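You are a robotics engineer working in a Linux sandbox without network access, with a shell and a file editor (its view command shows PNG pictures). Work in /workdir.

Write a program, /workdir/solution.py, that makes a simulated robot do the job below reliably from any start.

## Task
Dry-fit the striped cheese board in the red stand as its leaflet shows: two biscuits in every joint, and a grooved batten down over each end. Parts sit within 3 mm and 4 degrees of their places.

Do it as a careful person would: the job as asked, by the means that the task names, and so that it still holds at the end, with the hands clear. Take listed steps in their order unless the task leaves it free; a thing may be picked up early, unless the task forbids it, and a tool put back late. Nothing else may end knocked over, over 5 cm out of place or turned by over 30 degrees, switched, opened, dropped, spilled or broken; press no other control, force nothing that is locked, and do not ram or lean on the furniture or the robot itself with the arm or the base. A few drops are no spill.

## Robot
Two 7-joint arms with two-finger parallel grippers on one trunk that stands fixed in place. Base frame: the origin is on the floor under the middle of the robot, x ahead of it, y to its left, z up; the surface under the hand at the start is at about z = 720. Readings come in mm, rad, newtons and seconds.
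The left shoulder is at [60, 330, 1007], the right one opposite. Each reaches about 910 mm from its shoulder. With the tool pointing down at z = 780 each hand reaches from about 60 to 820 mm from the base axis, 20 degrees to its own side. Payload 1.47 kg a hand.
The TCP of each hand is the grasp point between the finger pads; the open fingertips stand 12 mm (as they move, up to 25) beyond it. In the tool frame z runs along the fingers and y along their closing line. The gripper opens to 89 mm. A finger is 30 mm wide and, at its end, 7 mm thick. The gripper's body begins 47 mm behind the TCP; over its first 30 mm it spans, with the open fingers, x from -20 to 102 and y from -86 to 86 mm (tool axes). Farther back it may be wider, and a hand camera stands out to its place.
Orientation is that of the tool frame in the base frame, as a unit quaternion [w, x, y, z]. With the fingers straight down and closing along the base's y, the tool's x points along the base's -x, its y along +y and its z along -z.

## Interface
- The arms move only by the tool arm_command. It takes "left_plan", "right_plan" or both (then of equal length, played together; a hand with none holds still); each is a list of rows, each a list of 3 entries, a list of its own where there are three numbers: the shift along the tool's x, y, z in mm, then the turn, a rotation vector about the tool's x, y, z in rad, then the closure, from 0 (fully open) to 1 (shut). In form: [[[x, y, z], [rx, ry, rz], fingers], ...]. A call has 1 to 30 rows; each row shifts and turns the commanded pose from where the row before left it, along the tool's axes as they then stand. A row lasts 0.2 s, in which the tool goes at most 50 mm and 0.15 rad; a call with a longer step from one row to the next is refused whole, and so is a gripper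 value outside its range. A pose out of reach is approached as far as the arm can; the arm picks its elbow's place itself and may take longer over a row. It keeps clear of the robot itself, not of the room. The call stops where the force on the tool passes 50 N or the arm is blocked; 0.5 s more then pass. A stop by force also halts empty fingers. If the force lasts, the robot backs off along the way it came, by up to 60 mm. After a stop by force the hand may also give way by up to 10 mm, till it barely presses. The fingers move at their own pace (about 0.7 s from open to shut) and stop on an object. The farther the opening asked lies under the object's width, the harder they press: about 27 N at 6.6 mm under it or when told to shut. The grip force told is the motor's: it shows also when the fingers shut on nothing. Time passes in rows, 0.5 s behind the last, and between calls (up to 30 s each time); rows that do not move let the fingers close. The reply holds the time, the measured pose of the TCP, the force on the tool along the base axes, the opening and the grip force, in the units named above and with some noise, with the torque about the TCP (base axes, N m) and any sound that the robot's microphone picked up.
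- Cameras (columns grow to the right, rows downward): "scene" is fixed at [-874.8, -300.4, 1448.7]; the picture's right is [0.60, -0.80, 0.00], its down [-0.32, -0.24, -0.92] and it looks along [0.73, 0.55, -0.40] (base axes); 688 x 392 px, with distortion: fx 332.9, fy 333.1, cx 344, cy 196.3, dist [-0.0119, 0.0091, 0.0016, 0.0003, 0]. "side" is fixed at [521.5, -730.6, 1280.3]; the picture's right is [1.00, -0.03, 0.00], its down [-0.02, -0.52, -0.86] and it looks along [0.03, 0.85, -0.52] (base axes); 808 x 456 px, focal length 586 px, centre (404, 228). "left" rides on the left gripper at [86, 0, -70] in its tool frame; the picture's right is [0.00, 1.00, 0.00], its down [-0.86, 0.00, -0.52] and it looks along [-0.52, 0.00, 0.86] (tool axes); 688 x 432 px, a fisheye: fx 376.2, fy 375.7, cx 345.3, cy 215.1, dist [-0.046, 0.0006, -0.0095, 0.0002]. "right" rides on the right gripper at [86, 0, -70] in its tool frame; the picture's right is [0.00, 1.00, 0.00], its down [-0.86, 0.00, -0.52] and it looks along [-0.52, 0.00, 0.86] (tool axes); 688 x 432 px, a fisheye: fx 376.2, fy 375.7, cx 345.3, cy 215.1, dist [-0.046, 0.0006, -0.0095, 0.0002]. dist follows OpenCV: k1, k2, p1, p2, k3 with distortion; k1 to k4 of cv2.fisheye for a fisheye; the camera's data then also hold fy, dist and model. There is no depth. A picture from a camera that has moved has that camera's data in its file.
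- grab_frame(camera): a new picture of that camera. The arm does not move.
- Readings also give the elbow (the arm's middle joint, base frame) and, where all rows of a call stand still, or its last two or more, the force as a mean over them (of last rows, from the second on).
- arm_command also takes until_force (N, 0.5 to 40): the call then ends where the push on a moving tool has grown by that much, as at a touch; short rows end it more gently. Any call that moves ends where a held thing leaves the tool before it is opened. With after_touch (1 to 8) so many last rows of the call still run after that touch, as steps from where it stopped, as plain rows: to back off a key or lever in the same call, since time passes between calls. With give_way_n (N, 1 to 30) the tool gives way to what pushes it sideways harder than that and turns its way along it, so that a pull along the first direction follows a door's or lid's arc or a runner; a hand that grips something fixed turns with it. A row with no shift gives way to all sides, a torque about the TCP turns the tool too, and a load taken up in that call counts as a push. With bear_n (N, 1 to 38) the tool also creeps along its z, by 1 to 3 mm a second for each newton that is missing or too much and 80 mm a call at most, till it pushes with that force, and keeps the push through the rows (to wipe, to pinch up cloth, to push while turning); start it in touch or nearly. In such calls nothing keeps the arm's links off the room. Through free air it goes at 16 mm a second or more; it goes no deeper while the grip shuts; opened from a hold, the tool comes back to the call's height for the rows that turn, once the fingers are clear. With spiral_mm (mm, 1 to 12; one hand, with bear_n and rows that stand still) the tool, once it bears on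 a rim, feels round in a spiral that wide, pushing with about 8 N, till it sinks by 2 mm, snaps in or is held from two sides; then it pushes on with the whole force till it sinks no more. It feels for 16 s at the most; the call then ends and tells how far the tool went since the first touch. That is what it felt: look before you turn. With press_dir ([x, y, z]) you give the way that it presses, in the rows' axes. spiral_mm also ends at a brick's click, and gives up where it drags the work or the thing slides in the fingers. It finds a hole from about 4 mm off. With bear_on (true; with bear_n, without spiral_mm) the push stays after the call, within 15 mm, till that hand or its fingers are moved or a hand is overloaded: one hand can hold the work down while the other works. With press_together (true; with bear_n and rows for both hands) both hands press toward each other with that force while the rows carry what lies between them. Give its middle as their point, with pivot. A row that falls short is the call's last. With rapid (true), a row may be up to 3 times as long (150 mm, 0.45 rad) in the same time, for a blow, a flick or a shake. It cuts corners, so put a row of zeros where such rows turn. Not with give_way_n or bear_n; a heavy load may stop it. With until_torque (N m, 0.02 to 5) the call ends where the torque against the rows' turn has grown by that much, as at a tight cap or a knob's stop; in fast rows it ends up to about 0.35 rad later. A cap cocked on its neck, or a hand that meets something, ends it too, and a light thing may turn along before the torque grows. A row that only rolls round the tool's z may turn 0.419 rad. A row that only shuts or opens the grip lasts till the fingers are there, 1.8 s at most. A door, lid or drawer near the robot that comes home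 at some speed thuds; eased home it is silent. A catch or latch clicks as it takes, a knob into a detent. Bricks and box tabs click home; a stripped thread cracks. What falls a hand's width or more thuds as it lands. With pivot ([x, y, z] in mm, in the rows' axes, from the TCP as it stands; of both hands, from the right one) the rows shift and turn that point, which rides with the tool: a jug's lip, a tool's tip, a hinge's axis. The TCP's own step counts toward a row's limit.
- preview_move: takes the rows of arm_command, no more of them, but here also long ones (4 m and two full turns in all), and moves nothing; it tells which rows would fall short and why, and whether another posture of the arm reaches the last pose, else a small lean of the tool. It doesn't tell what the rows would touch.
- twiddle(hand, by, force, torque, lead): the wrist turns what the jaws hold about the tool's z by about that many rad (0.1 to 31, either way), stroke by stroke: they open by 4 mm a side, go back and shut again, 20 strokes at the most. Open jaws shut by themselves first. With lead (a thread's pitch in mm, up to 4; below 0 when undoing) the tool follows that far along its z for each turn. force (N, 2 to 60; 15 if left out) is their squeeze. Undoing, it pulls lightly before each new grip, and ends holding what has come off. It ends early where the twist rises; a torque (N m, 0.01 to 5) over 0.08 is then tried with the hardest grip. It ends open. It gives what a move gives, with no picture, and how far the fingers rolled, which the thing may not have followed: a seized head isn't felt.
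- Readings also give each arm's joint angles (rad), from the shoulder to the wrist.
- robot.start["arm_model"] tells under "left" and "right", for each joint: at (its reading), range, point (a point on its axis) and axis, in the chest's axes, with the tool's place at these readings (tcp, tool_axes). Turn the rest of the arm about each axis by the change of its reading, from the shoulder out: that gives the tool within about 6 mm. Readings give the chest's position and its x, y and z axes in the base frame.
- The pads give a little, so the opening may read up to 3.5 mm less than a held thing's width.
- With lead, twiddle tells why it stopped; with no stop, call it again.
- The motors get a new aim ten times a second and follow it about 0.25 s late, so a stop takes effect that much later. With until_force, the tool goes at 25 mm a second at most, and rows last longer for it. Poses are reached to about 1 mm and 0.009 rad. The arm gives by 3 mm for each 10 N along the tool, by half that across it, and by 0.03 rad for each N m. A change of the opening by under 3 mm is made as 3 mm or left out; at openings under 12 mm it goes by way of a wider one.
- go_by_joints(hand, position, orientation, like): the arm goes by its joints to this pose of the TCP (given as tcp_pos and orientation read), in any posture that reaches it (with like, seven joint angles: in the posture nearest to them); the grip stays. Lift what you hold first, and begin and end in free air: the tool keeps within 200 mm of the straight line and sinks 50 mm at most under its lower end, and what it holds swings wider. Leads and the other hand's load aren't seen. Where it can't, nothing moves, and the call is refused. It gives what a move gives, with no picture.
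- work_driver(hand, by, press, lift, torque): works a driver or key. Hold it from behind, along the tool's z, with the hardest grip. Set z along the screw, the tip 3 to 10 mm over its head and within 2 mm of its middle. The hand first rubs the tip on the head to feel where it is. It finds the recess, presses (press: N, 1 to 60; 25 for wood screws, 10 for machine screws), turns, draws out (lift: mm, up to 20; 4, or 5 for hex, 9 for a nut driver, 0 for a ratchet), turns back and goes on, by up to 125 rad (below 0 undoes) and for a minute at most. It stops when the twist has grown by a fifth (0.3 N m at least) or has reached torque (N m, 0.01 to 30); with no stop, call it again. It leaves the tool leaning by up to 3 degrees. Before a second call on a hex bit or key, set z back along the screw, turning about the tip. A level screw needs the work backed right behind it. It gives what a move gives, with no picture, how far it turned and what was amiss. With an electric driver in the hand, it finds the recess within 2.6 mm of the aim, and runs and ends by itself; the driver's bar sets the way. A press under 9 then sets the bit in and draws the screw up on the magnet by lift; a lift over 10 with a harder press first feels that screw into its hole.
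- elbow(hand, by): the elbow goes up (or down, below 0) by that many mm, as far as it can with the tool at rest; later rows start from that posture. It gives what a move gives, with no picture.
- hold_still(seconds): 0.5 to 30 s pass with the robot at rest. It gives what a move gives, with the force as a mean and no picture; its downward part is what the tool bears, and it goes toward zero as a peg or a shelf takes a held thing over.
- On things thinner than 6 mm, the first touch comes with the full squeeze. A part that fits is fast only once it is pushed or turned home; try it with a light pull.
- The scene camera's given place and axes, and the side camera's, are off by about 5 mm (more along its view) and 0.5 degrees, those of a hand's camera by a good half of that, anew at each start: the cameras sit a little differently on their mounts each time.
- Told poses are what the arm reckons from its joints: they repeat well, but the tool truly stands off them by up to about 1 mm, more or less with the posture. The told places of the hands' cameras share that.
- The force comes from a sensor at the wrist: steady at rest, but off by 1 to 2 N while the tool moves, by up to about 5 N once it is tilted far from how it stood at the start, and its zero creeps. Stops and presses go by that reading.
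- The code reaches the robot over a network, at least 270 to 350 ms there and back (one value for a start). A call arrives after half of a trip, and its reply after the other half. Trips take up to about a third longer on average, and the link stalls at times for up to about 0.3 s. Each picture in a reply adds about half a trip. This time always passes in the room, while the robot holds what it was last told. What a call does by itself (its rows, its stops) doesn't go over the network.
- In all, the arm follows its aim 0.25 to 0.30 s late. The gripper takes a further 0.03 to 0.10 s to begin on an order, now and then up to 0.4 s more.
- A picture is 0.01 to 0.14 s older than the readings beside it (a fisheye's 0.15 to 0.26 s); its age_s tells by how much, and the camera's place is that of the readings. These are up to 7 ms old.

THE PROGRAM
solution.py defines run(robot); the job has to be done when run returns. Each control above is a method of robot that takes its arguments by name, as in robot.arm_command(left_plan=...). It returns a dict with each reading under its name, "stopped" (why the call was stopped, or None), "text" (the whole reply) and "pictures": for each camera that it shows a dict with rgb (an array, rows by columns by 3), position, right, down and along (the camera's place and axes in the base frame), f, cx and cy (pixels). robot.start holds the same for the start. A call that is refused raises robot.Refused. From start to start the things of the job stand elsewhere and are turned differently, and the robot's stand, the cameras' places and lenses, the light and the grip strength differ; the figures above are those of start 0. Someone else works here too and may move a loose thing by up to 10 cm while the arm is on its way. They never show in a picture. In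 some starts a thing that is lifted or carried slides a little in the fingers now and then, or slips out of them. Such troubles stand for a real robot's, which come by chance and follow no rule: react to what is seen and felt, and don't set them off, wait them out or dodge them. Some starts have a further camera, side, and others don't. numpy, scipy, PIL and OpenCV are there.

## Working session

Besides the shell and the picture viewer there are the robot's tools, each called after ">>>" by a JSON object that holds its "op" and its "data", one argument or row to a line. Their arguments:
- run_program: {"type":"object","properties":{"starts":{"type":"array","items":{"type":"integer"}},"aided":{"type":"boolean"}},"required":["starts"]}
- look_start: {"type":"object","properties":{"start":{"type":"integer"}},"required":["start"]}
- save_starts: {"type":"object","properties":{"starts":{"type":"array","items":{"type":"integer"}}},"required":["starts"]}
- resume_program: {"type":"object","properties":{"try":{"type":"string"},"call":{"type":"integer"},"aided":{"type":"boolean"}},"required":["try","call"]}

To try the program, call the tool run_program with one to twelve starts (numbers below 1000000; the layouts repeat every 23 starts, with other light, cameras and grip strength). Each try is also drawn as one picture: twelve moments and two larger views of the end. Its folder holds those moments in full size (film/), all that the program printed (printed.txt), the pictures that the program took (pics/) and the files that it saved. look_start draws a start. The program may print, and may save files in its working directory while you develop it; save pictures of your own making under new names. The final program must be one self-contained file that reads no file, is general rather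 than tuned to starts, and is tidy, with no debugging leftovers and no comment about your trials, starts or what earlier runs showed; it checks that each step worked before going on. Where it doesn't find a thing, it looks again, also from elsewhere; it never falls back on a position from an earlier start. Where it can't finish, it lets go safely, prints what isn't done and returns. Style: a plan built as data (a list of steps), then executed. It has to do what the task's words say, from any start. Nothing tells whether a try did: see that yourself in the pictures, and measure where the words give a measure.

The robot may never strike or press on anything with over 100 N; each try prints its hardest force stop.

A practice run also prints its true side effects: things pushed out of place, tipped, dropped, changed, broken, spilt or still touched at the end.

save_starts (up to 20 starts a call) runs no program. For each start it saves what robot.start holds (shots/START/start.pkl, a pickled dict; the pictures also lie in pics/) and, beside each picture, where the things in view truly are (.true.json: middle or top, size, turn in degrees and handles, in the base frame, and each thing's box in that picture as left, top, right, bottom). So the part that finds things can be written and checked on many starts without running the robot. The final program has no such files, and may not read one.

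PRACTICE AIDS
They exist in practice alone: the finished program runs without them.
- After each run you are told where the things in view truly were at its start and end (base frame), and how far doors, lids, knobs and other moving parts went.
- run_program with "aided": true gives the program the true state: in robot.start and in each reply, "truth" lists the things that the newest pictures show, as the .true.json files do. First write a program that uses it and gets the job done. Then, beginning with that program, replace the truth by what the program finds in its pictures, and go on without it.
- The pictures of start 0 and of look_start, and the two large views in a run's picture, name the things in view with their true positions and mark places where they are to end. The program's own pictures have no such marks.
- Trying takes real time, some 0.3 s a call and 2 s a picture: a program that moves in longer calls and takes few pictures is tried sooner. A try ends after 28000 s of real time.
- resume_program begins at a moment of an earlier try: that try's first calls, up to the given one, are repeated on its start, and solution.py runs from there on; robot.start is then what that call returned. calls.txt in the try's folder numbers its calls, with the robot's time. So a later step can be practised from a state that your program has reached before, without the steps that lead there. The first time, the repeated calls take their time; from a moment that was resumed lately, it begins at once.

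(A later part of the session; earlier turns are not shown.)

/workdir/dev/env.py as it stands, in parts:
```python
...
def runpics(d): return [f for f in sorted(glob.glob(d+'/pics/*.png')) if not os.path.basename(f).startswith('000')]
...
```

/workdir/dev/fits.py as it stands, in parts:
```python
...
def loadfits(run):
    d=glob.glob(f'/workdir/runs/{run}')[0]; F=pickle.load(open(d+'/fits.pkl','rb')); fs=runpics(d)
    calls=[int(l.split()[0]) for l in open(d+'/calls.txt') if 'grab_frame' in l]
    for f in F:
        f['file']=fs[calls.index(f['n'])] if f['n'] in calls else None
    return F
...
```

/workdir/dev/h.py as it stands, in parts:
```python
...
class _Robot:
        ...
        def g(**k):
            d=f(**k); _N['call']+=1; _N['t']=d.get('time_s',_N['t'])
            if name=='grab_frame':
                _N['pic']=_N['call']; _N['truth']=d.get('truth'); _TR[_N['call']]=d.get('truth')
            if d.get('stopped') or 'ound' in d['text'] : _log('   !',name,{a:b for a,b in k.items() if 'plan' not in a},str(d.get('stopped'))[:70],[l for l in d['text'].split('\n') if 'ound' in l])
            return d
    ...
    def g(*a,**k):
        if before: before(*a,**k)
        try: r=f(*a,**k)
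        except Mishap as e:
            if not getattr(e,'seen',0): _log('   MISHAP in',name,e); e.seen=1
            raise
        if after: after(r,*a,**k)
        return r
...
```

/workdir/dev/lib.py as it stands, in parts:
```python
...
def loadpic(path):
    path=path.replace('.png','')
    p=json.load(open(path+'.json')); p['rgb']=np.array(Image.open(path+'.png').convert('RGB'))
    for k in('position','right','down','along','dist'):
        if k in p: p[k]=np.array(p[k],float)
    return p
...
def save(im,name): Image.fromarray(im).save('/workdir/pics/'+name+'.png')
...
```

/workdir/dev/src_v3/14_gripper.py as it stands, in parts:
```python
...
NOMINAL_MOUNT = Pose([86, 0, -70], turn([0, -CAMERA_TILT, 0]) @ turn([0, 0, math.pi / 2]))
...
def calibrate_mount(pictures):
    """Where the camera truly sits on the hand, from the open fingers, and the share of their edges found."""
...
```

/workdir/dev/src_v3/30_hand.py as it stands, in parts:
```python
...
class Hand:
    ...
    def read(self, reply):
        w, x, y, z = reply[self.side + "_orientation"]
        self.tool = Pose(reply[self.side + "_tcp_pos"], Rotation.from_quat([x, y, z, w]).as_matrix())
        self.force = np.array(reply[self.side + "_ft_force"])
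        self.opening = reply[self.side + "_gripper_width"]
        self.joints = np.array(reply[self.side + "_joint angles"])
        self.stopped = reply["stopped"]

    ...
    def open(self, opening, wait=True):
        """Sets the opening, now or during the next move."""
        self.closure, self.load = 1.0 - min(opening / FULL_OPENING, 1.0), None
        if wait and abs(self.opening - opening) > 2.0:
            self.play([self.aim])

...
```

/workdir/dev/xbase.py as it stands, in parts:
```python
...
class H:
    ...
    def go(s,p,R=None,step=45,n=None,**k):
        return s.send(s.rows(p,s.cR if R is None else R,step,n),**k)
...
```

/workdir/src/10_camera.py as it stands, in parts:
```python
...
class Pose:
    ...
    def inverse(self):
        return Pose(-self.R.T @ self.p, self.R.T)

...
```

```bash
cd /workdir && cat dev/fits.py dev/env.py && sed -n 1,110p runs/016_start29/log.txt | cut -c1-170
```

```text
# dev/fits.py RUN i j ... : overlays of logged fits ; importable helpers
exec(open('/workdir/dev/env.py').read())
SH={'stand':STAND_SHAPE,'stave':STAVE_SHAPE,'biscuit':BISCUIT_SHAPE,'batten':BATTEN_SHAPE}
def loadfits(run):
    d=glob.glob(f'/workdir/runs/{run}')[0]; F=pickle.load(open(d+'/fits.pkl','rb')); fs=runpics(d)
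    calls=[int(l.split()[0]) for l in open(d+'/calls.txt') if 'grab_frame' in l]
    for f in F:
        f['file']=fs[calls.index(f['n'])] if f['n'] in calls else None
    return F
def fview(f):
    v=View(loadpic(f['file']),Pose(*f['cam'])); 
    if 'clear' in f: c=cv2.imdecode(f['clear'],0).astype(np.float32); v.clear=np.where(c==255,np.inf,2*c).astype(np.float32)
    else: v.clear=np.where(np.unpackbits(f['hidden']).reshape(v.clear.shape),80,np.inf).astype(np.float32)
    return v
def crop(im,v,p,s,w=600,h=700):
    u=v.project(p)*s; x=int(np.clip(u[0]-w/2,0,im.shape[1]-w)); y=int(np.clip(u[1]-h/2,0,max(0,im.shape[0]-h))); return im[y:y+h,x:x+w]
def overlay(F,n,s=2,w=500,h=860):
    im=None
    for f in F:
        if f['n']==n:
            v=fview(f); im=draw(v,Pose(*f['pose']),SH[f['shape']],im,s=s,floor=f['floor']); p=f['pose'][0]
    im=crop(im,v,p,s,w,h).copy(); cv2.putText(im,str(n),(5,20),0,.7,(255,255,0),2); return im
if __name__=='__main__':
    F=loadfits(sys.argv[1]); s=int(os.environ.get('S',2))
    save(hst([overlay(F,int(n),s,int(os.environ.get('W',450)),int(os.environ.get('H',860))) for n in sys.argv[2:]]),'a')
import sys,glob,pickle,json,os,time; sys.path.insert(0,'/workdir/dev')
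from lib import *
np.set_printoptions(precision=2,suppress=True,linewidth=170)
exec(compile(''.join(open(f).read() for f in sorted(glob.glob('/workdir/src/*.py'))),'sol','exec'))
def q2R(q): return Rotation.from_quat([q[1],q[2],q[3],q[0]]).as_matrix()
def runpics(d): return [f for f in sorted(glob.glob(d+'/pics/*.png')) if not os.path.basename(f).startswith('000')]
def base(view,s=2):
    im=view.rgb.copy(); im[...,2]+=40*np.isfinite(view.clear)
    return cv2.resize(np.clip(im,0,255).astype(np.uint8),None,fx=s,fy=s,interpolation=cv2.INTER_CUBIC)
def draw(view,pose,shape,im=None,s=2,c=(0,255,0),floor=722):
    if im is None: im=base(view,s)
    pieces=shape.edges(view,pose,floor)
    a=view.project(pose.to_base(pieces[:,0]-.6*pieces[:,1])); b=view.project(pose.to_base(pieces[:,0]+.6*pieces[:,1]))
    for i in range(len(a)):
        cv2.line(im,tuple((((a[i]+.5)*s-.5)*16).astype(int)),tuple((((b[i]+.5)*s-.5)*16).astype(int)),c,1,cv2.LINE_AA,4)
    return im
def truth(s):
    seen={}
    for f in glob.glob(f'/workdir/shots/{s}/pics/*.true.json'):
        for t in json.load(open(f))['things']: seen[(t['name'],tuple(t['centre']))]=t
    return list(seen.values())
def told(p): return Pose(p['position'],Rotation.from_matrix(np.array([p['right'],p['down'],p['along']]).T).as_matrix())
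def mkview(pic,tool,mount,w):
    v=View(pic,tool*mount); v.tool=tool
    return v.behind([b.grown(0.7).carried(tool) for b in finger_boxes(w)])
def logviews(d,n=None):
    y0,log,tr=pickle.load(open('/workdir/runs/'+d+'/log.pkl','rb')); fs=runpics('/workdir/runs/'+d)
    R=[(s,loadpic(f),Pose(rd[s+'_tcp_pos'],q2R(rd[s+'_orientation']))) for f,(s,rd,_) in list(zip(fs,log))[:n]]
    M={h:calibrate_mount([p for s,p,_ in R if s==h][:2])[0] for h in('left','right')}
    return [mkview(p,t,M[s],88.8) for s,p,t in R]
def show(tag,pose,ref,q):
    d=ref.inverse()*pose; print(tag,'d',d.p,'mrad',(1000*Rotation.from_matrix(d.R).as_rotvec()).round(0),'q %.2f'%q)
   3   13.9     travel left [ 579.9  399.3 1019.9] az0 pi0 le42 miss 1.1 q [ 2.1  0.3 -2.2  2.4  1.   0.4 -0.9]
   5   17.0     travel left [ 580.1  169.9 1019.3] az0 pi0 le42 miss 1.1 q [ 2.1  0.7 -1.8  2.3  0.9  0.4 -0.3]
   8   22.4     travel right [ 580.1 -349.6 1020. ] az0 pi0 le42 miss 0.7 q [ 2.1  0.4 -2.2  2.4  1.   0.4 -0.8]
  10   25.6     travel right [ 579.7 -120.3 1019.7] az0 pi0 le42 miss 0.8 q [ 2.1  0.7 -1.7  2.2  0.9  0.5 -0.2]
  11   25.6 SURVEY stand [724.9   2.  730. ] 90.0 [('che', [807.0, 44.0, 737.0], 102), ('pla', [687.0, 310.0, 737.0], 3), ('map', [633.0, 133.0, 737.0], 71), ('map', [604
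  11   25.6 STEP stave 1, the slotted walnut stave
  13   40.4     travel left [658.8 267.5 847.3] az-3 pi0 le38 miss 0.9 q [ 0.7  0.5 -0.5  2.1  1.4  0.  -1.1]
  14   40.4       fit stave pic 14 d[-3.  -1.8 -1. ] r[-0. -1. -3.] q0.58 
  14   40.4   take slotted walnut stave [710.4 266.2 737. ] yaw 177.1 left tilt 0
  15   42.8     travel left [694.8 266.6 789.7] az-3 pi0 le38 miss 1.3 q [ 0.6  0.7 -0.4  1.8  1.7  0.  -1.4]
  16   42.8       fit stave pic 16 d[ 1.3 -0.1  0.4] r[ 0. -0.  1.] q0.96 
  17   45.9     feel False [-0.4 -0.9  0.1] f [0.2 0.1 0.1] w 29.5
  18   47.3     shut w 18.1 f [-0.1  0.2  0.9] err [-0.5 -0.7  0.1]
  20   53.5     travel left [679.2  17.7 796.8] az-90 pi0 le38 miss 1.3 q [ 0.4  0.9 -0.2  1.4  1.   0.9 -1.9]
  21   53.5       fit stave pic 21 d[ 3.7 -0.1 -0.2] r[ 0. -1.  1.] q0.67 
  21   53.5       fit stave pic 21 d[ 1.  -0.2  0.9] r[  0. -84.  -2.] q0.93 
  21   53.5       fit stand pic 21 d[ 4.1 -2.9 -0. ] r[-0.  0.  1.] q0.88 
  21   53.5    aim [ 4.1 -2.9  0. ] 1
  24   59.3     settle [ 1.5 -0.5  3.1] miss 4.0 f [-1.6  0.6  6.4]
  25   61.1    ! arm_command {'until_force': 8.0} stopped in row 4 (left hand): the force on the tool changed by as much []
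  25   61.1     feel True [ 1.6 -0.1 25.1] f [ 0.5  0.  -0.1] w 18.1
  25   61.1    lower -> 19.2
  28   66.4     settle [ 0.4 -0.3  2.3] miss 2.8 f [-1.9  0.6  3.1]
  29   68.1    ! arm_command {'until_force': 8.0} stopped in row 4 (left hand): the force on the tool changed by as much []
  29   68.1     feel True [ 0.1  0.2 23.7] f [-0.9  0.5  0.4] w 18.1
  29   68.1    lower -> 17.8
  32   73.1     settle [-2.4  0.5 -5.9] miss 7.5 f [ 1.9  0.1 -0.2]
  33   74.8    ! arm_command {'until_force': 8.0} stopped in row 4 (left hand): the force on the tool changed by as much []
  33   74.8     feel True [-1.9 -0.1 13.3] f [-0.4  0.1 -0.2] w 18.1
  33   74.8    lower -> 7.3
  34   76.2     settle [-0.1  0.3  0.1] miss 0.6 f [-3.   0.3  0. ]
  35   78.5    ! arm_command {'until_force': 8.0} stopped in row 7 (left hand): the force on the tool changed by as much []
  35   78.5     feel True [ 0.1 -0.4 13.1] f [-1.7 -1.1  0.5] w 18.1
  35   78.5    lower -> 7.1
  38   83.7     settle [ 0.5 -0.4  6.7] miss 7.1 f [-3.3  2.5 12.4]
  39   85.5    ! arm_command {'until_force': 8.0} stopped in row 4 (left hand): the force on the tool changed by as much []
  39   85.5     feel True [ 0.2 -0.2 24.7] f [0.3 0.9 1.6] w 18.1
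  39   85.5    lower -> 18.9
  41   89.4     travel left [678.7  18.  794.6] az-90 pi0 le42 miss 2.2 q [ 0.4  0.9 -0.1  1.4  1.   0.9 -1.9]
  42   89.4       fit stave pic 42 d[-2.9  0.1 -0.2] r[-0.  1.  7.] q0.67 
  42   89.4       fit stave pic 42 d[ 0.2 -0.2 -0.6] r[  1. -80.  -1.] q1.00 
  42   89.4       fit stand pic 42 d[ 3.9 -2.7  0. ] r[-1.  0.  1.] q0.75 
  42   89.4    aim [ 3.9 -2.7  0. ] 1
  45   95.4     settle [ 0.1 -0.3  2. ] miss 2.4 f [-4.  -0.3  3.3]
  46   97.1    ! arm_command {'until_force': 8.0} stopped in row 4 (left hand): the force on the tool changed by as much []
  46   97.1     feel True [ 0.2  0.2 24.1] f [-2.1 -0.4  1. ] w 18.1
  46   97.1    lower -> 18.1
  49  103.0     settle [ 0.1 -0.1  1.2] miss 1.5 f [-3.8  0.9  0.8]
  50  104.6    ! arm_command {'until_force': 8.0} stopped in row 4 (left hand): the force on the tool changed by as much []
  50  104.6     feel True [ 0.2 -0.1 23.4] f [-0.6  0.3  0.3] w 18.1
  50  104.6    lower -> 17.4
  53  109.6     settle [-1.7 -0.2 -4.4] miss 5.2 f [-1.5  0.2 -0.8]
  54  111.7    ! arm_command {'until_force': 8.0} stopped in row 6 (left hand): the force on the tool changed by as much []
  54  111.7     feel True [-1.6 -0.4 12.7] f [-3.  -0.4  0.1] w 18.1
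  54  111.7    lower -> 6.9
  57  117.4     settle [-0.5  0.3 -5.4] miss 6.0 f [ 4.5 -0.6 -0.8]
  58  119.3    ! arm_command {'until_force': 8.0} stopped in row 5 (left hand): the force on the tool changed by as much []
  58  119.3     feel True [-0.3  0.1 12.3] f [2.  0.6 1. ] w 18.1
  58  119.3    lower -> 6.2
  61  124.3     settle [2.6 1.3 7. ] miss 8.1 f [-3.8  4.2 14.7]
  62  126.1    ! arm_command {'until_force': 8.0} stopped in row 4 (left hand): the force on the tool changed by as much []
  62  126.1     feel True [ 3.3  1.9 24.1] f [-0.1  0.6  0.2] w 18.1
  62  126.1    lower -> 18.3
  63  128.0    MISHAP in fit the slotted walnut stave does not go in
  63  128.0 RECOVER left [727.4  24.  789.8] az-90 pi0 le47 w 18.1
  63  128.0 PUTBACK
  65  132.7     travel left [540.  188.1 805.3] az-90 pi0 le47 miss 0.7 q [ 0.1  0.4 -0.1  2.1  1.1  1.  -2.4]
  66  138.3    ! arm_command {'until_force': 3.0} stopped in row 23 (left hand): the force on the tool changed by as muc []
  66  138.3     feel True [ 0.7  0.2 10.9] f [ 0.  -0.4  0.8] w 18.1
  70  146.4     travel left [ 579.3  398.1 1021.5] az0 pi1 le42 miss 3.2 q [-0.3 -0.2  0.1  2.4  0.4  0.2 -0.5]
  72  149.4     travel left [ 580.6  167.9 1020.1] az0 pi1 le42 miss 2.9 q [-0.7 -0.3  1.   2.4 -0.1  0.2  0.5]
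  75  155.0     travel right [ 579.9 -350.5 1020.5] az0 pi0 le42 miss 1.1 q [ 2.1  0.4 -2.1  2.4  1.   0.4 -0.8]
  77  158.1     travel right [ 580.4 -120.  1020.9] az0 pi0 le42 miss 1.3 q [ 2.   0.8 -1.7  2.2  0.9  0.5 -0.2]
  78  158.1 SURVEY stand [724.9   2.  730. ] 90.0 [('che', [809.0, 44.0, 737.0], 102), ('pla', [687.0, 312.0, 737.0], 4), ('slo', [541.0, 172.0, 737.0], 90), ('map', [606
  78  158.1 STEP stave 1, the slotted walnut stave
  80  171.3     travel left [541.  220.3 848.4] az-90 pi0 le38 miss 1.5 q [-0.5  0.3  0.6  2.1  0.7  0.8 -2.1]
  81  171.3       fit stave pic 81 d[0.9 0.1 1.6] r[-0.  1.  4.] q0.97 
  81  171.3   take slotted walnut stave [540.5 173.2 737. ] yaw 89.9 left tilt 0
  82  173.8     travel left [540.  187.8 790.2] az-90 pi0 le38 miss 1.2 q [-0.5  0.5  0.6  2.2  0.7  0.7 -2.1]
  83  173.8       fit stave pic 83 d[-0.8  0.1  0. ] r[-0. -0.  1.] q0.67 
  84  176.8     feel False [-0.1  0.  -0.3] f [0.3 0.  0.4] w 29.5
  85  178.1     shut w 18.1 f [0.2 0.5 0.3] err [-0.3  0.  -0.1]
  87  183.1     travel left [680.2  17.6 795.6] az-90 pi0 le37 miss 2.4 q [-0.   0.9  0.5  1.4  0.4  0.7 -1.6]
  88  183.1       fit stave pic 88 d[-0.8  0.   0.1] r[-1. -1.  2.] q0.86 
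  88  183.1       fit stand pic 88 d[-5.1 -2.8  0. ] r[-0.  0.  1.] q1.00 
  88  183.1    aim [-5.1 -2.8  0. ] 1
  91  189.3     settle [ 0.3 -0.8  0.2] miss 1.3 f [ 0.2  0.2 -0.6]
  92  191.2    ! arm_command {'until_force': 8.0} stopped in row 5 (left hand): the force on the tool changed by as much []
  92  191.2     feel True [-0.3 -0.8 18.7] f [-1.   0.8  0.6] w 18.1
  92  191.2    lower -> 12.7
  95  196.3     settle [-0.2  0.5 -0. ] miss 0.9 f [ 0.   0.1 -0.2]
  96  198.4    ! arm_command {'until_force': 8.0} stopped in row 6 (left hand): the force on the tool changed by as much []
  96  198.4     feel True [-0.6  0.3 17. ] f [-0.9  0.1 -0.4] w 18.1
  96  198.4    lower -> 11.1
  99  203.3     settle [0.3 0.  0.4] miss 0.6 f [ 0.1  0.2 -0.6]
 100  205.4    ! arm_command {'until_force': 8.0} stopped in row 6 (left hand): the force on the tool changed by as much []
 100  205.4     feel True [ 1.5 -0.2 19.3] f [0.2 0.2 0.8] w 18.1
 100  205.4    lower -> 13.3
 103  210.3     settle [ 0.  -0.4 -0.3] miss 0.6 f [ 0.5  0.1 -0.5]
 104  213.6    ! arm_command {'until_force': 8.0} stopped in row 11 (left hand): the force on the tool changed by as muc []
 104  213.6     feel True [ 0.4 -0.8  7.4] f [ 0.  -0.1  0.2] w 18.1
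 104  213.6    lower -> 1.4
 107  217.9     travel left [725.2  52.  865.3] az-90 pi0 le38 miss 1.3 q [-0.   0.9  0.5  1.2  0.3  1.  -1.5]
 108  217.9       fit stand pic 108 d[ 4.1 -0.7 -1.8] r[ 0. -0. -1.] q0.21 
 108  217.9       fit stave pic 108 d[-8.  -1.5 -0. ] r[ 0. -0. -0.] q0.50 
 108  217.9    check [-8.  -1.5  0. ]
 109  220.3     travel left [680.   51.6 865.8] az-90 pi0 le38 miss 1.1 q [-0.1  0.8  0.5  1.5  0.4  0.8 -1.6]
 110  220.3       fit stand pic 110 d[-3.7 -0.5  2.2] r[-1. -1. -1.] q0.87 
 110  220.3       fit stave pic 110 d[-3.6 -1.2  0.3] r[-0. -0. -1.] q1.00 
 110  220.3    check [-3.6 -1.2  0. ]
```

```bash
cd /workdir && S=2 W=560 H=860 python3 dev/fits.py 016_start29 21 88 110 && ls runs/016_start29 runs/016_start29/pics | head -30
```

```text
runs/016_start29:
calls.txt
film
film.png
fits.pkl
log.txt
pics
printed.txt
solution.py
truth.pkl

runs/016_start29/pics:
000_left.json
000_left.png
000_right.json
000_right.png
000_scene.json
000_scene.png
000_side.json
000_side.png
006_left.json
006_left.png
009_left.json
009_left.png
013_right.json
013_right.png
015_right.json
015_right.png
019_left.json
019_left.png
```

View /workdir/pics/a.png

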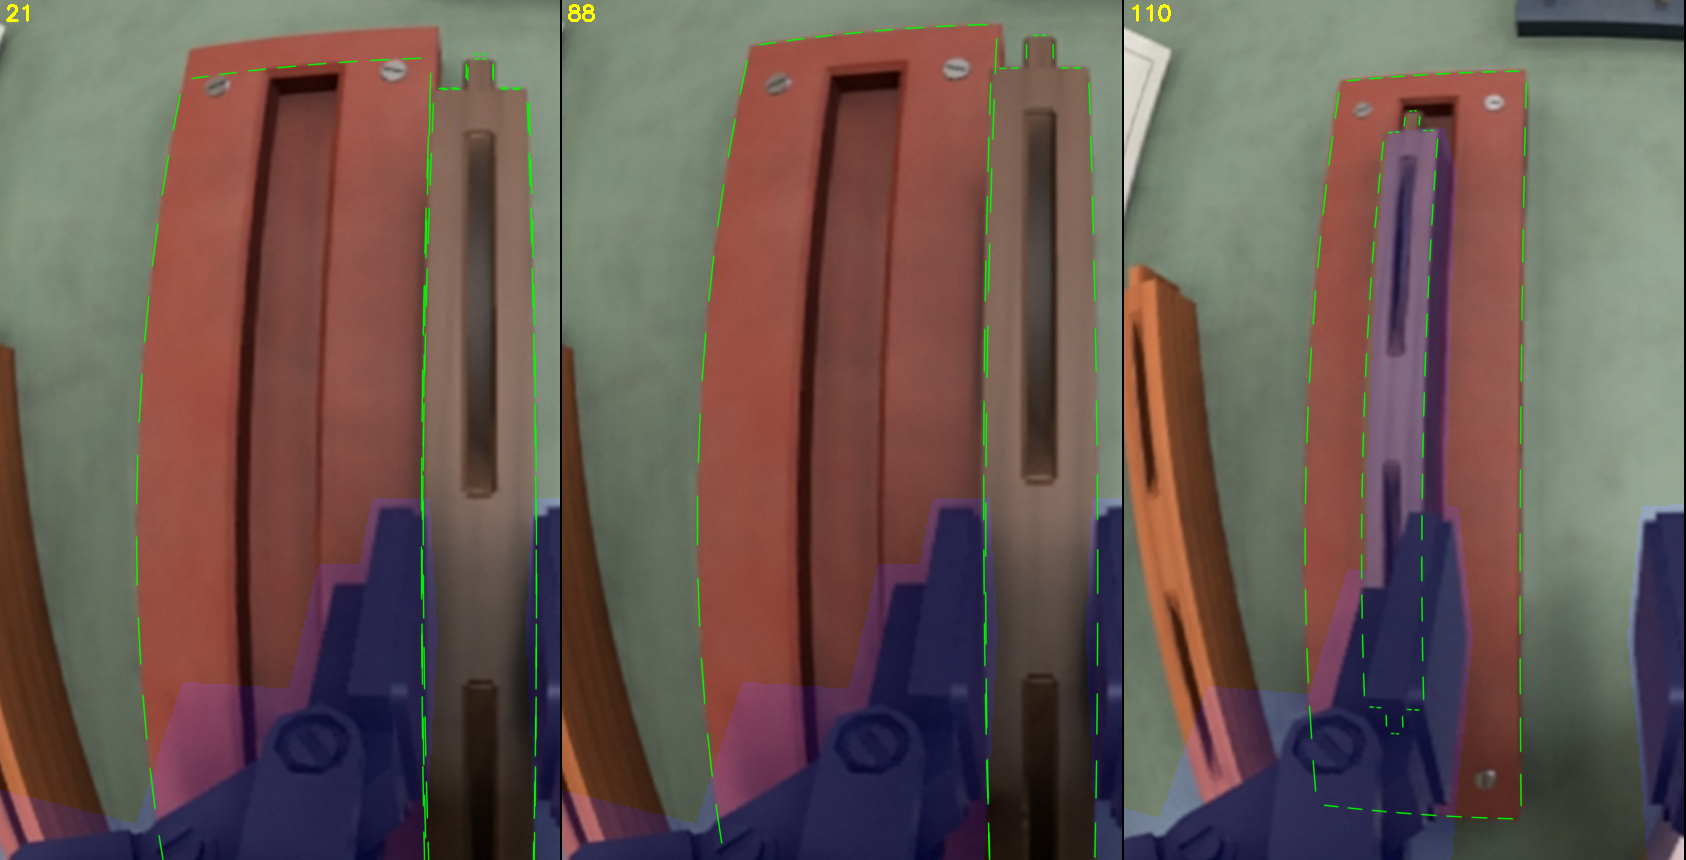

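```bash
cd /workdir && cat dev/lib.py && cat > dev/t17.py <<'EOF'
exec(open('/workdir/dev/env.py').read())
for d in sorted(glob.glob('/workdir/runs/016_*')):
    fs=runpics(d)
    for side,sel in (('left',fs[:2]),('right',fs[2:4])):
        assert all(side in f for f in sel)
        m,s=calibrate_mount([loadpic(f) for f in sel])
        e=NOMINAL_MOUNT.inverse()*m
        print(d[-11:],side,'p',e.p,'mrad',1000*Rotation.from_matrix(e.R).as_rotvec(),'share %.2f'%s)
EOF
python3 dev/t17.py
```

```text
import json, pickle, numpy as np, cv2
from PIL import Image
from scipy.spatial.transform import Rotation as Rot
def loadpic(path):
    path=path.replace('.png','')
    p=json.load(open(path+'.json')); p['rgb']=np.array(Image.open(path+'.png').convert('RGB'))
    for k in('position','right','down','along','dist'):
        if k in p: p[k]=np.array(p[k],float)
    return p
def project(p,X):
    X=np.asarray(X,float)-p['position']
    R=np.array([p['right'],p['down'],p['along']])
    c=X@R.T
    if p.get('model')=='fisheye':
        r=np.hypot(c[...,0],c[...,1])+1e-9; th=np.arctan2(r,c[...,2]); k=p['dist']; t2=th*th
        d=th*(1+t2*(k[0]+t2*(k[1]+t2*(k[2]+t2*k[3]))))/r
        return np.stack([p['cx']+p['f']*d*c[...,0],p['cy']+p['fy']*d*c[...,1]],-1)
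    return np.stack([p['cx']+p['f']*c[...,0]/c[...,2],p['cy']+p.get('fy',p['f'])*c[...,1]/c[...,2]],-1)
def ortho(p,z,x0,x1,y0,y1,s=2.0):
    # picture right = +y, down = +x
    xs=x0+np.arange(int((x1-x0)*s))/s; ys=y0+np.arange(int((y1-y0)*s))/s
    X,Y=np.meshgrid(xs,ys,indexing='ij')
    uv=project(p,np.stack([X,Y,np.full_like(X,z)],-1)).astype(np.float32)
    return cv2.remap(p['rgb'],uv[...,0],uv[...,1],cv2.INTER_CUBIC)
def grid(im,x0,y0,s,step=50):
    im=im.copy()
    h,w=im.shape[:2]
    for x in np.arange(np.ceil(x0/step)*step,x0+h/s,step):
        r=int(round((x-x0)*s)); cv2.line(im,(0,r),(12,r),(255,255,0),1); im[r,::6]=(255,255,0); cv2.putText(im,'%g'%x,(14,r+4),0,0.4,(255,255,0),1)
    for y in np.arange(np.ceil(y0/step)*step,y0+w/s,step):
        c=int(round((y-y0)*s)); im[::6,min(c,w-1)]=(255,255,0); cv2.putText(im,'%g'%y,(c-10,12),0,0.4,(255,255,0),1)
    return im
def save(im,name): Image.fromarray(im).save('/workdir/pics/'+name+'.png')
def plane(p,o,u,v,ur,vr,s):
    # columns along u, rows along v
    us=ur[0]+np.arange(int((ur[1]-ur[0])*s))/s; vs=vr[0]+np.arange(int((vr[1]-vr[0])*s))/s
    X=np.array(o,float)+us[None,:,None]*np.array(u,float)+vs[:,None,None]*np.array(v,float)
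    uv=project(p,X).astype(np.float32)
    return cv2.remap(p['rgb'],uv[...,0],uv[...,1],cv2.INTER_CUBIC)
def ticks(im,ur,vr,s,step=10):
    im=im.copy(); h,w=im.shape[:2]
    for a in np.arange(np.ceil(ur[0]/step)*step,ur[1],step):
        c=int(round((a-ur[0])*s)); im[::8,min(c,w-1)]=(0,255,255); cv2.putText(im,'%g'%a,(c-10,10),0,0.35,(255,255,0),1)
    for a in np.arange(np.ceil(vr[0]/step)*step,vr[1],step):
        r=int(round((a-vr[0])*s)); im[min(r,h-1),::8]=(0,255,255); cv2.putText(im,'%g'%a,(0,r+4),0,0.35,(255,255,0),1)
    return im
def pl(p,o,u,v,ur,vr,s,step=10): return ticks(plane(p,o,u,v,ur,vr,s),ur,vr,s,step)
def vst(ims):
    w=max(i.shape[1] for i in ims); return np.vstack([np.pad(i,((0,2),(0,w-i.shape[1]),(0,0))) for i in ims])
def hst(ims):
    h=max(i.shape[0] for i in ims); return np.hstack([np.pad(i,((0,h-i.shape[0]),(0,2),(0,0))) for i in ims])
def rp(run,n):
    import glob
    return loadpic(sorted(glob.glob('/workdir/runs/%03d_*/pics/%03d_*.png'%(run,n)))[0])
016_start12 left p [-1.31  1.75  1.84] mrad [-1.19 -2.41 -5.09] share 1.00
016_start12 right p [ 0.38 -1.6   3.59] mrad [ 3.28 -1.09 -7.49] share 0.97
016_start16 left p [-0.31  2.06 -6.38] mrad [-0.18  6.31  0.84] share 1.00
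016_start16 right p [0.23 0.39 1.96] mrad [-4.27  4.8   2.61] share 1.00
016_start22 left p [-0.43 -0.16 -1.64] mrad [-3.51 -3.99  2.79] share 1.00
016_start22 right p [-1.39 -0.38 -0.97] mrad [-1.55 -0.39  5.71] share 1.00
016_start24 left p [-0.1  -0.    1.87] mrad [-6.49  4.    1.18] share 1.00
016_start24 right p [ 1.2   1.57 -4.87] mrad [-2.    7.17 -2.37] share 1.00
016_start25 left p [-2.62  1.39 -0.25] mrad [-4.94 -2.4   1.  ] share 0.97
016_start25 right p [-2.35  2.77  2.67] mrad [-2.93  1.6   1.94] share 0.90
016_start27 left p [ 0.61 -0.58 -0.86] mrad [-4.32  5.06  3.52] share 0.97
016_start27 right p [-2.24 -1.08 -2.11] mrad [-1.84 -2.31  0.73] share 0.90
016_start29 left p [ 0.8  -1.08 -1.54] mrad [-7.36 -0.04  1.4 ] share 1.00
016_start29 right p [-1.61  0.8   4.13] mrad [-4.42  1.85  3.45] share 0.93
016_start30 left p [ 0.94 -1.1  -1.34] mrad [0.13 2.63 1.92] share 0.97
016_start30 right p [-0.02 -0.71 -2.64] mrad [3.18 3.44 2.15] share 1.00
016_start33 left p [-0.18  3.08 -5.42] mrad [-4.22  0.81  6.09] share 1.00
016_start33 right p [ 0.7  -0.5  -0.76] mrad [1.07 4.4  1.61] share 1.00
016_start41 left p [ 1.93 -2.76 -1.04] mrad [-1.46  2.24  1.86] share 0.90
016_start41 right p [ 0.63 -0.26  1.26] mrad [-0.49  2.09  0.59] share 1.00
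016_start42 left p [0.73 0.35 2.08] mrad [-4.61  4.08 -4.49] share 1.00
016_start42 right p [1.14 0.54 2.37] mrad [-3.74  4.89  2.57] share 0.97
016_start49 left p [-0.48  0.75  1.78] mrad [-2.13  3.64 -5.38] share 1.00
016_start49 right p [ 1.7   0.61 -4.13] mrad [ 1.34  3.1  -5.2 ] share 1.00
```

```bash
cd /workdir && cat dev/raw.py && S=2 X0=270 X1=420 Y0=0 Y1=430 python3 dev/raw.py 016_start29:16 016_start29:21 016_start29:42 016_start29:88
```

```text
# dev/raw.py RUN:call ... : raw pictures side by side (env S scale, X0,X1,Y0,Y1 crop)
__name__='x'
exec(open('/workdir/dev/fits.py').read())
ims=[]; g=lambda k,d:int(os.environ.get(k,d))
for a in sys.argv[1:]:
    r,n=a.split(':'); d=glob.glob(f'/workdir/runs/{r}')[0]; fs=runpics(d)
    calls=[int(l.split()[0]) for l in open(d+'/calls.txt') if 'grab_frame' in l]
    im=np.asarray(loadpic(fs[calls.index(int(n))])['rgb']).astype(np.uint8)[g('Y0',0):g('Y1',432),g('X0',0):g('X1',688)]
    s=float(os.environ.get('S',1)); im=cv2.resize(im,None,fx=s,fy=s,interpolation=cv2.INTER_CUBIC); cv2.putText(im,a[4:],(5,20),0,.6,(255,255,0),2); ims.append(im)
save(hst(ims),'a')
```

View /workdir/pics/a.png

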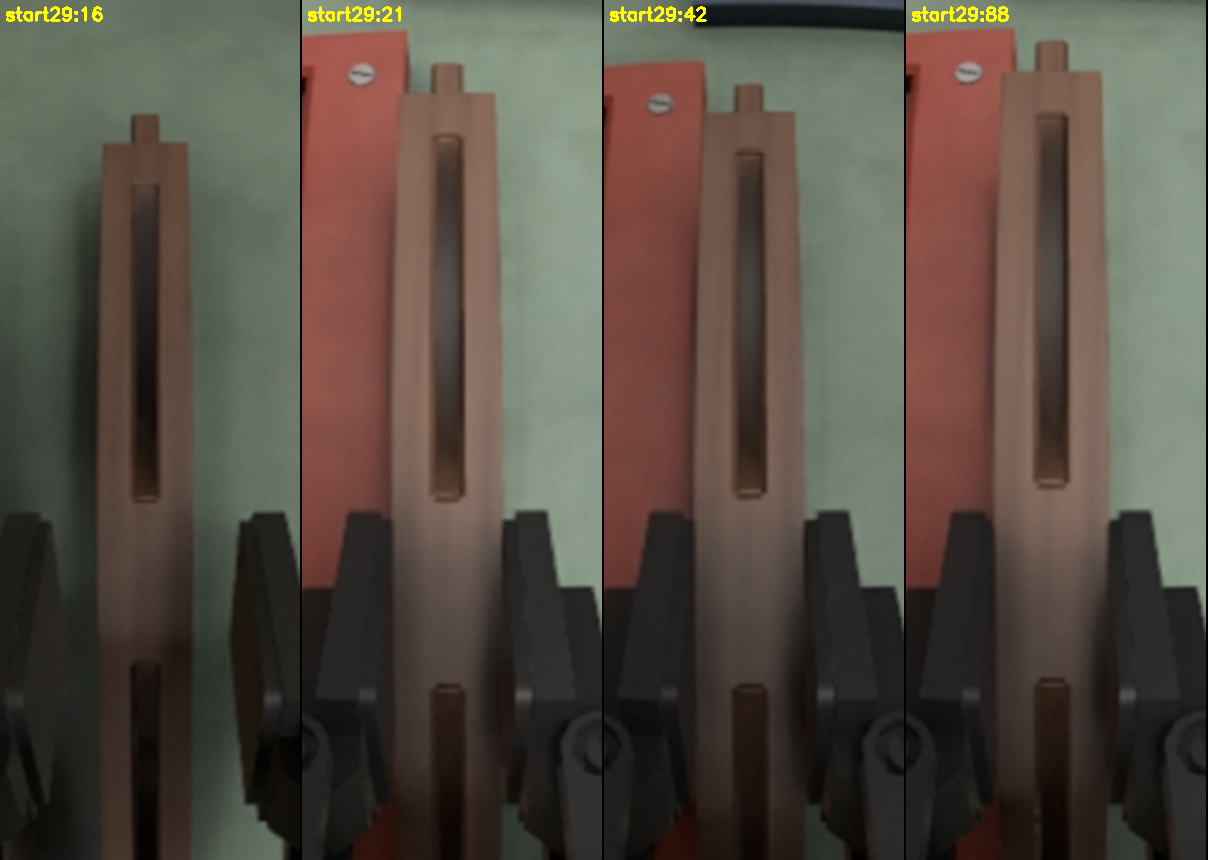

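```bash
cd /workdir && sed -n 17,27p runs/016_start29/calls.txt | cut -c1-260; grep SURVEY runs/016_start29/log.txt | head -1 | cut -c1-420; cat dev/xbase.py | head -40; cat runs/016_start29/printed.txt | head -30
```

```text
17 45.9 s arm_command
18 47.3 s arm_command
19 48.8 s arm_command
20 53.5 s arm_command
21 53.8 s grab_frame
22 55.9 s arm_command
23 57.6 s arm_command
24 59.3 s arm_command
25 61.1 s arm_command
26 62.7 s arm_command
27 64.6 s arm_command
  11   25.6 SURVEY stand [724.9   2.  730. ] 90.0 [('che', [807.0, 44.0, 737.0], 102), ('pla', [687.0, 310.0, 737.0], 3), ('map', [633.0, 133.0, 737.0], 71), ('map', [604.0, 352.0, 737.0], 177), ('slo', [707.0, 264.0, 737.0], 177), ('bis', [682.0, -284.0, 737.0], -90), ('bis', [682.0, -196.0, 737.0], -90), ('bis', [638.0, -196.0, 737.0], -90), ('bis', [638.0, -282.0, 737.0], -90), ('bis', [548.0, -196.0, 737.0], -90)
import numpy as np, pickle
from scipy.spatial.transform import Rotation as Rot
np.set_printoptions(precision=2,suppress=True,linewidth=150)
def tool(close_yaw,lean,pitch=0):
    c=np.radians(close_yaw); y=np.array([np.cos(c),np.sin(c),0]); z=np.array([0,0,-1.]); x=np.cross(y,z)
    R=np.array([x,y,z]).T
    return R@Rot.from_rotvec([np.radians(pitch),0,0]).as_matrix()@Rot.from_rotvec([0,np.radians(lean),0]).as_matrix()
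def q2R(q): return Rot.from_quat([q[1],q[2],q[3],q[0]]).as_matrix()
def R2q(R):
    x,y,z,w=Rot.from_matrix(R).as_quat(); return [float(w),float(x),float(y),float(z)]
class H:
    def __init__(s,robot,side):
        s.r=robot; s.side=side; s.g=0.0; s.read(robot.start); s.cp,s.cR=s.p.copy(),s.R.copy()
    def read(s,d):
        s.d=d; s.p=np.array(d[s.side+'_tcp_pos']); s.R=q2R(d[s.side+'_orientation']); s.f=np.array(d[s.side+'_ft_force']); s.q=np.array(d[s.side+'_joint angles']); s.w=d[s.side+'_gripper_width']
    def show(s,tag=''):
        print(tag,s.side,'t',s.d['time_s'],'p',s.p,'err',s.p-s.cp,'rot mrad',1000*Rot.from_matrix(s.R@s.cR.T).as_rotvec(),'f',s.f,'w',s.w,'q',s.q,'stop',s.d['stopped'],'pics',list(s.d.get('pictures',{})))
    def rows(s,p,R,step=45,n=None):
        rv=Rot.from_matrix(s.cR.T@R).as_rotvec(); d=np.array(p)-s.cp
        n=n or int(max(1,np.ceil(np.linalg.norm(d)/step),np.ceil(np.linalg.norm(rv)/0.14)))
        out=[];Q=s.cR
        for i in range(n):
            out.append([[float(v) for v in Q.T@d/n],[float(v) for v in rv/n],s.g]); Q=Q@Rot.from_rotvec(rv/n).as_matrix()
        s.cp=np.array(p,float); s.cR=R
        return out
    def send(s,rows,**k):
        for i in range(0,len(rows),30):
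            s.read(s.r.arm_command(**{s.side+'_plan':rows[i:i+30]},**k))
        return s.d
    def go(s,p,R=None,step=45,n=None,**k):
        return s.send(s.rows(p,s.cR if R is None else R,step,n),**k)
    def grip(s,g):
        s.g=g; return s.send([[[0,0,0],[0,0,0],g]])
    def joints(s,p,R,like=None):
        k={} if like is None else {'like':[float(v) for v in like]}
        s.read(s.r.go_by_joints(hand=s.side,position=[float(v) for v in p],orientation=R2q(R),**k)); s.cp=np.array(p,float); s.cR=R
    def pic(s): return s.r.grab_frame(camera=s.side)
fit stave 1, the slotted walnut stave: the slotted walnut stave does not go in
fit stave 2, the maple stave: the maple stave does not go in
fit stave 2, the maple stave: the maple stave does not go in
fit right biscuit of joint 4: the biscuit has left the right hand
fit right biscuit of joint 4: no biscuit is to be seen
fit right biscuit of joint 4: no biscuit is to be seen
fit right biscuit of joint 4: no biscuit is to be seen
fit right biscuit of joint 4: no biscuit is to be seen
Not done: fit right biscuit of joint 4; fit stave 5, the plain walnut stave; fit right batten; fit left batten; see that the first batten has stayed in its place; take the hands away
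calls 553 t 1067.3
```

```bash
cd /workdir && cp solution.py dev/sol_016.py && cat dev/xbase.py > solution.py && cat >> solution.py <<'EOF'
def tr(robot,tag,h):
    for cam in ('left','side'):
        try: d=robot.grab_frame(camera=cam)
        except robot.Refused as e: continue
        T=d.get('truth') or []; T=T.get('things',T) if isinstance(T,dict) else T
        for t in T:
            if 'stave' in t.get('name','') and abs(t['centre'][1])<60 and t['centre'][0]<760 and cam=='left': print(tag,cam,{k:t[k] for k in t if k in('centre','yaw','tilt','top')},'tcp',h.p,'lean %.1f'%np.degrees(np.arccos(-h.R[2,2])),'f',h.f,h.d['left_wrist_torque'])
def run(robot):
    h=H(robot,'left'); h.g=1.0
    tr(robot,'start',h)
    h.read(robot.hold_still(seconds=5)); tr(robot,'held5',h)
    R=h.cR@Rot.from_rotvec([0,0.084,0]).as_matrix()
    if -R[2,2]>-h.cR[2,2]: R=h.cR@Rot.from_rotvec([0,-0.084,0]).as_matrix()
    h.go(h.cp,R); tr(robot,'turned',h)
    h.go(h.cp+[45,0,0]); tr(robot,'moved',h)
    h.go(h.cp+[0,0,-25],step=2,until_force=8); tr(robot,'touched',h)
EOF
```

```text
(no output)
```

>>> {"op": "resume_program", "data": {
  "try": "016_start29",
  "call": 21,
  "aided": true
}}

```text
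start 29: the program ran to its end; ended at 72 s after 14 calls; force stops 0; side effects: cheese stave0 is still touched; picture: runs/017_start29/film.png
truly, at the start (base frame, mm): tongued walnut stave middle [706.0, 269.0, 737.0], turned -3.0 degrees; tongued maple stave middle [603.0, 357.0, 737.0], turned -3.0 degrees; tongued cherry stave middle [807.0, 41.0, 737.0], turned 102.0 degrees; tongued maple stave middle [632.0, 137.0, 737.0], turned 71.0 degrees; tongued walnut stave middle [685.0, 313.0, 737.0], turned 3.0 degrees; oval beech biscuit middle [549.0, -196.0, 737.0], turned -90.0 degrees; oval beech biscuit middle [593.0, -196.0, 737.0], turned -90.0 degrees; oval beech biscuit middle [637.0, -196.0, 737.0], turned -90.0 degrees; oval beech biscuit middle [681.0, -196.0, 737.0], turned -90.0 degrees; oval beech biscuit middle [549.0, -284.0, 737.0], turned -90.0 degrees; oval beech biscuit middle [593.0, -284.0, 737.0], turned -90.0 degrees; oval beech biscuit middle [637.0, -284.0, 737.0], turned -90.0 degrees; oval beech biscuit middle [681.0, -284.0, 737.0], turned -90.0 degrees; grooved oak batten middle [730.0, -310.0, 811.0], turned -90.0 degrees; grooved oak batten middle [800.0, -310.0, 811.0], turned -90.0 degrees; brown mailer left inner wall middle [625.0, -604.0, 721.0], turned to 0.0 degrees (shut 90.0, open 0.0)
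truly, at the end (base frame, mm): tongued walnut stave middle [725.0, 4.0, 745.0], turned -90.0 degrees; tongued maple stave middle [603.0, 357.0, 737.0], turned -3.0 degrees; tongued cherry stave middle [807.0, 41.0, 737.0], turned 102.0 degrees; tongued maple stave middle [632.0, 137.0, 737.0], turned 71.0 degrees; tongued walnut stave middle [685.0, 313.0, 737.0], turned 3.0 degrees; oval beech biscuit middle [549.0, -196.0, 737.0], turned -90.0 degrees; oval beech biscuit middle [593.0, -196.0, 737.0], turned -90.0 degrees; oval beech biscuit middle [637.0, -196.0, 737.0], turned -90.0 degrees; oval beech biscuit middle [681.0, -196.0, 737.0], turned -90.0 degrees; oval beech biscuit middle [549.0, -284.0, 737.0], turned -90.0 degrees; oval beech biscuit middle [593.0, -284.0, 737.0], turned -90.0 degrees; oval beech biscuit middle [637.0, -284.0, 737.0], turned -90.0 degrees; oval beech biscuit middle [681.0, -284.0, 737.0], turned -90.0 degrees; grooved oak batten middle [730.0, -310.0, 811.0], turned -90.0 degrees; grooved oak batten middle [800.0, -310.0, 811.0], turned -90.0 degrees; cheese board leaflet middle [962.0, 32.0, 853.0], turned -94.0 degrees
truly, parts that move: brown mailer left inner wall turns from 90 (shut) to 0 (open) degrees: 0 at the start, 0 to 0 on the way, 0 at the end
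start left {'centre': [678.0, 7.0, 765.0], 'yaw': -90.0, 'tilt': 1} tcp [679.3  17.5 797.3] lean 37.8 f [ 0.3  0.2 -0.5] [0.0, 0.02, -0.04]
held5 left {'centre': [678.0, 7.0, 765.0], 'yaw': -90.0, 'tilt': 1} tcp [679.3  17.5 797.3] lean 37.8 f [ 0.   0.  -0.5] [0.02, -0.03, -0.01]
turned left {'centre': [678.0, 4.0, 767.0], 'yaw': -90.0, 'tilt': 4} tcp [678.5  16.4 797.6] lean 42.5 f [ 0.3 -0.4 -0.9] [-0.01, 0.03, -0.07]
moved left {'centre': [724.0, 4.0, 766.0], 'yaw': -90.0, 'tilt': 4} tcp [723.7  17.7 797.4] lean 42.5 f [ 0.   0.1 -0.5] [0.04, -0.02, -0.02]
touched left {'centre': [725.0, 4.0, 745.0], 'yaw': -90.0, 'tilt': 0} tcp [725.3  16.  776.6] lean 42.3 f [ 2.  -1.8  4.9] [0.24, -0.06, 0.0]
```

```bash
cd /workdir && ls runs/017_start29/pics | tail -22 | tr '\n' ' '; cat > dev/t18.py <<'EOF'
__name__='x'
exec(open('/workdir/dev/fits.py').read())
F=loadfits('016_start29')
fs={f['n']:f['file'] for f in F}
new=[f for f in sorted(glob.glob('/workdir/runs/017_start29/pics/*left.png'))]
print(new)
ims=[]
for f in (fs[88],fs[21],new[-5],new[-1],fs[42]):
    im=loadpic(f)['rgb']; ims.append(cv2.resize(im[:,270:420],None,fx=2,fy=2,interpolation=cv2.INTER_CUBIC))
    w=[]
    for r in (60,100,150,200,240,400):
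        p=im[r-2:r+3,300:390].astype(float).mean(0); g=np.linalg.norm(np.gradient(p,axis=0),axis=1)
        def pk(a,b):
            i=a+g[a:b].argmax(); return i+0.5*(g[i-1]-g[i+1])/(g[i-1]-2*g[i]+g[i+1])
        w.append(pk(60,80)-pk(10,28))
    print(np.array(w))
save(hst(ims),'a')
EOF
python3 dev/t18.py
```

```text
029_left.json 029_left.png 030_left.json 030_left.png 032_side.json 032_side.png 035_left.json 035_left.png 036_side.json 036_side.png 038_left.json 038_left.png 039_side.json 039_side.png 041_left.json 041_left.png 043_side.json 043_side.png 045_left.json 045_left.png 046_side.json 046_side.png ['/workdir/runs/017_start29/pics/029_left.png', '/workdir/runs/017_start29/pics/030_left.png', '/workdir/runs/017_start29/pics/035_left.png', '/workdir/runs/017_start29/pics/038_left.png', '/workdir/runs/017_start29/pics/041_left.png', '/workdir/runs/017_start29/pics/045_left.png']
[50.22 53.24 56.1  57.1  57.67 59.34]
[49.35 50.72 53.53 55.29 55.5  59.27]
[49.61 50.9  53.62 55.21 55.81 59.2 ]
[47.73 48.82 51.2  53.43 54.49 54.52]
[47.23 48.5  51.83 53.87 55.88 56.18]
```

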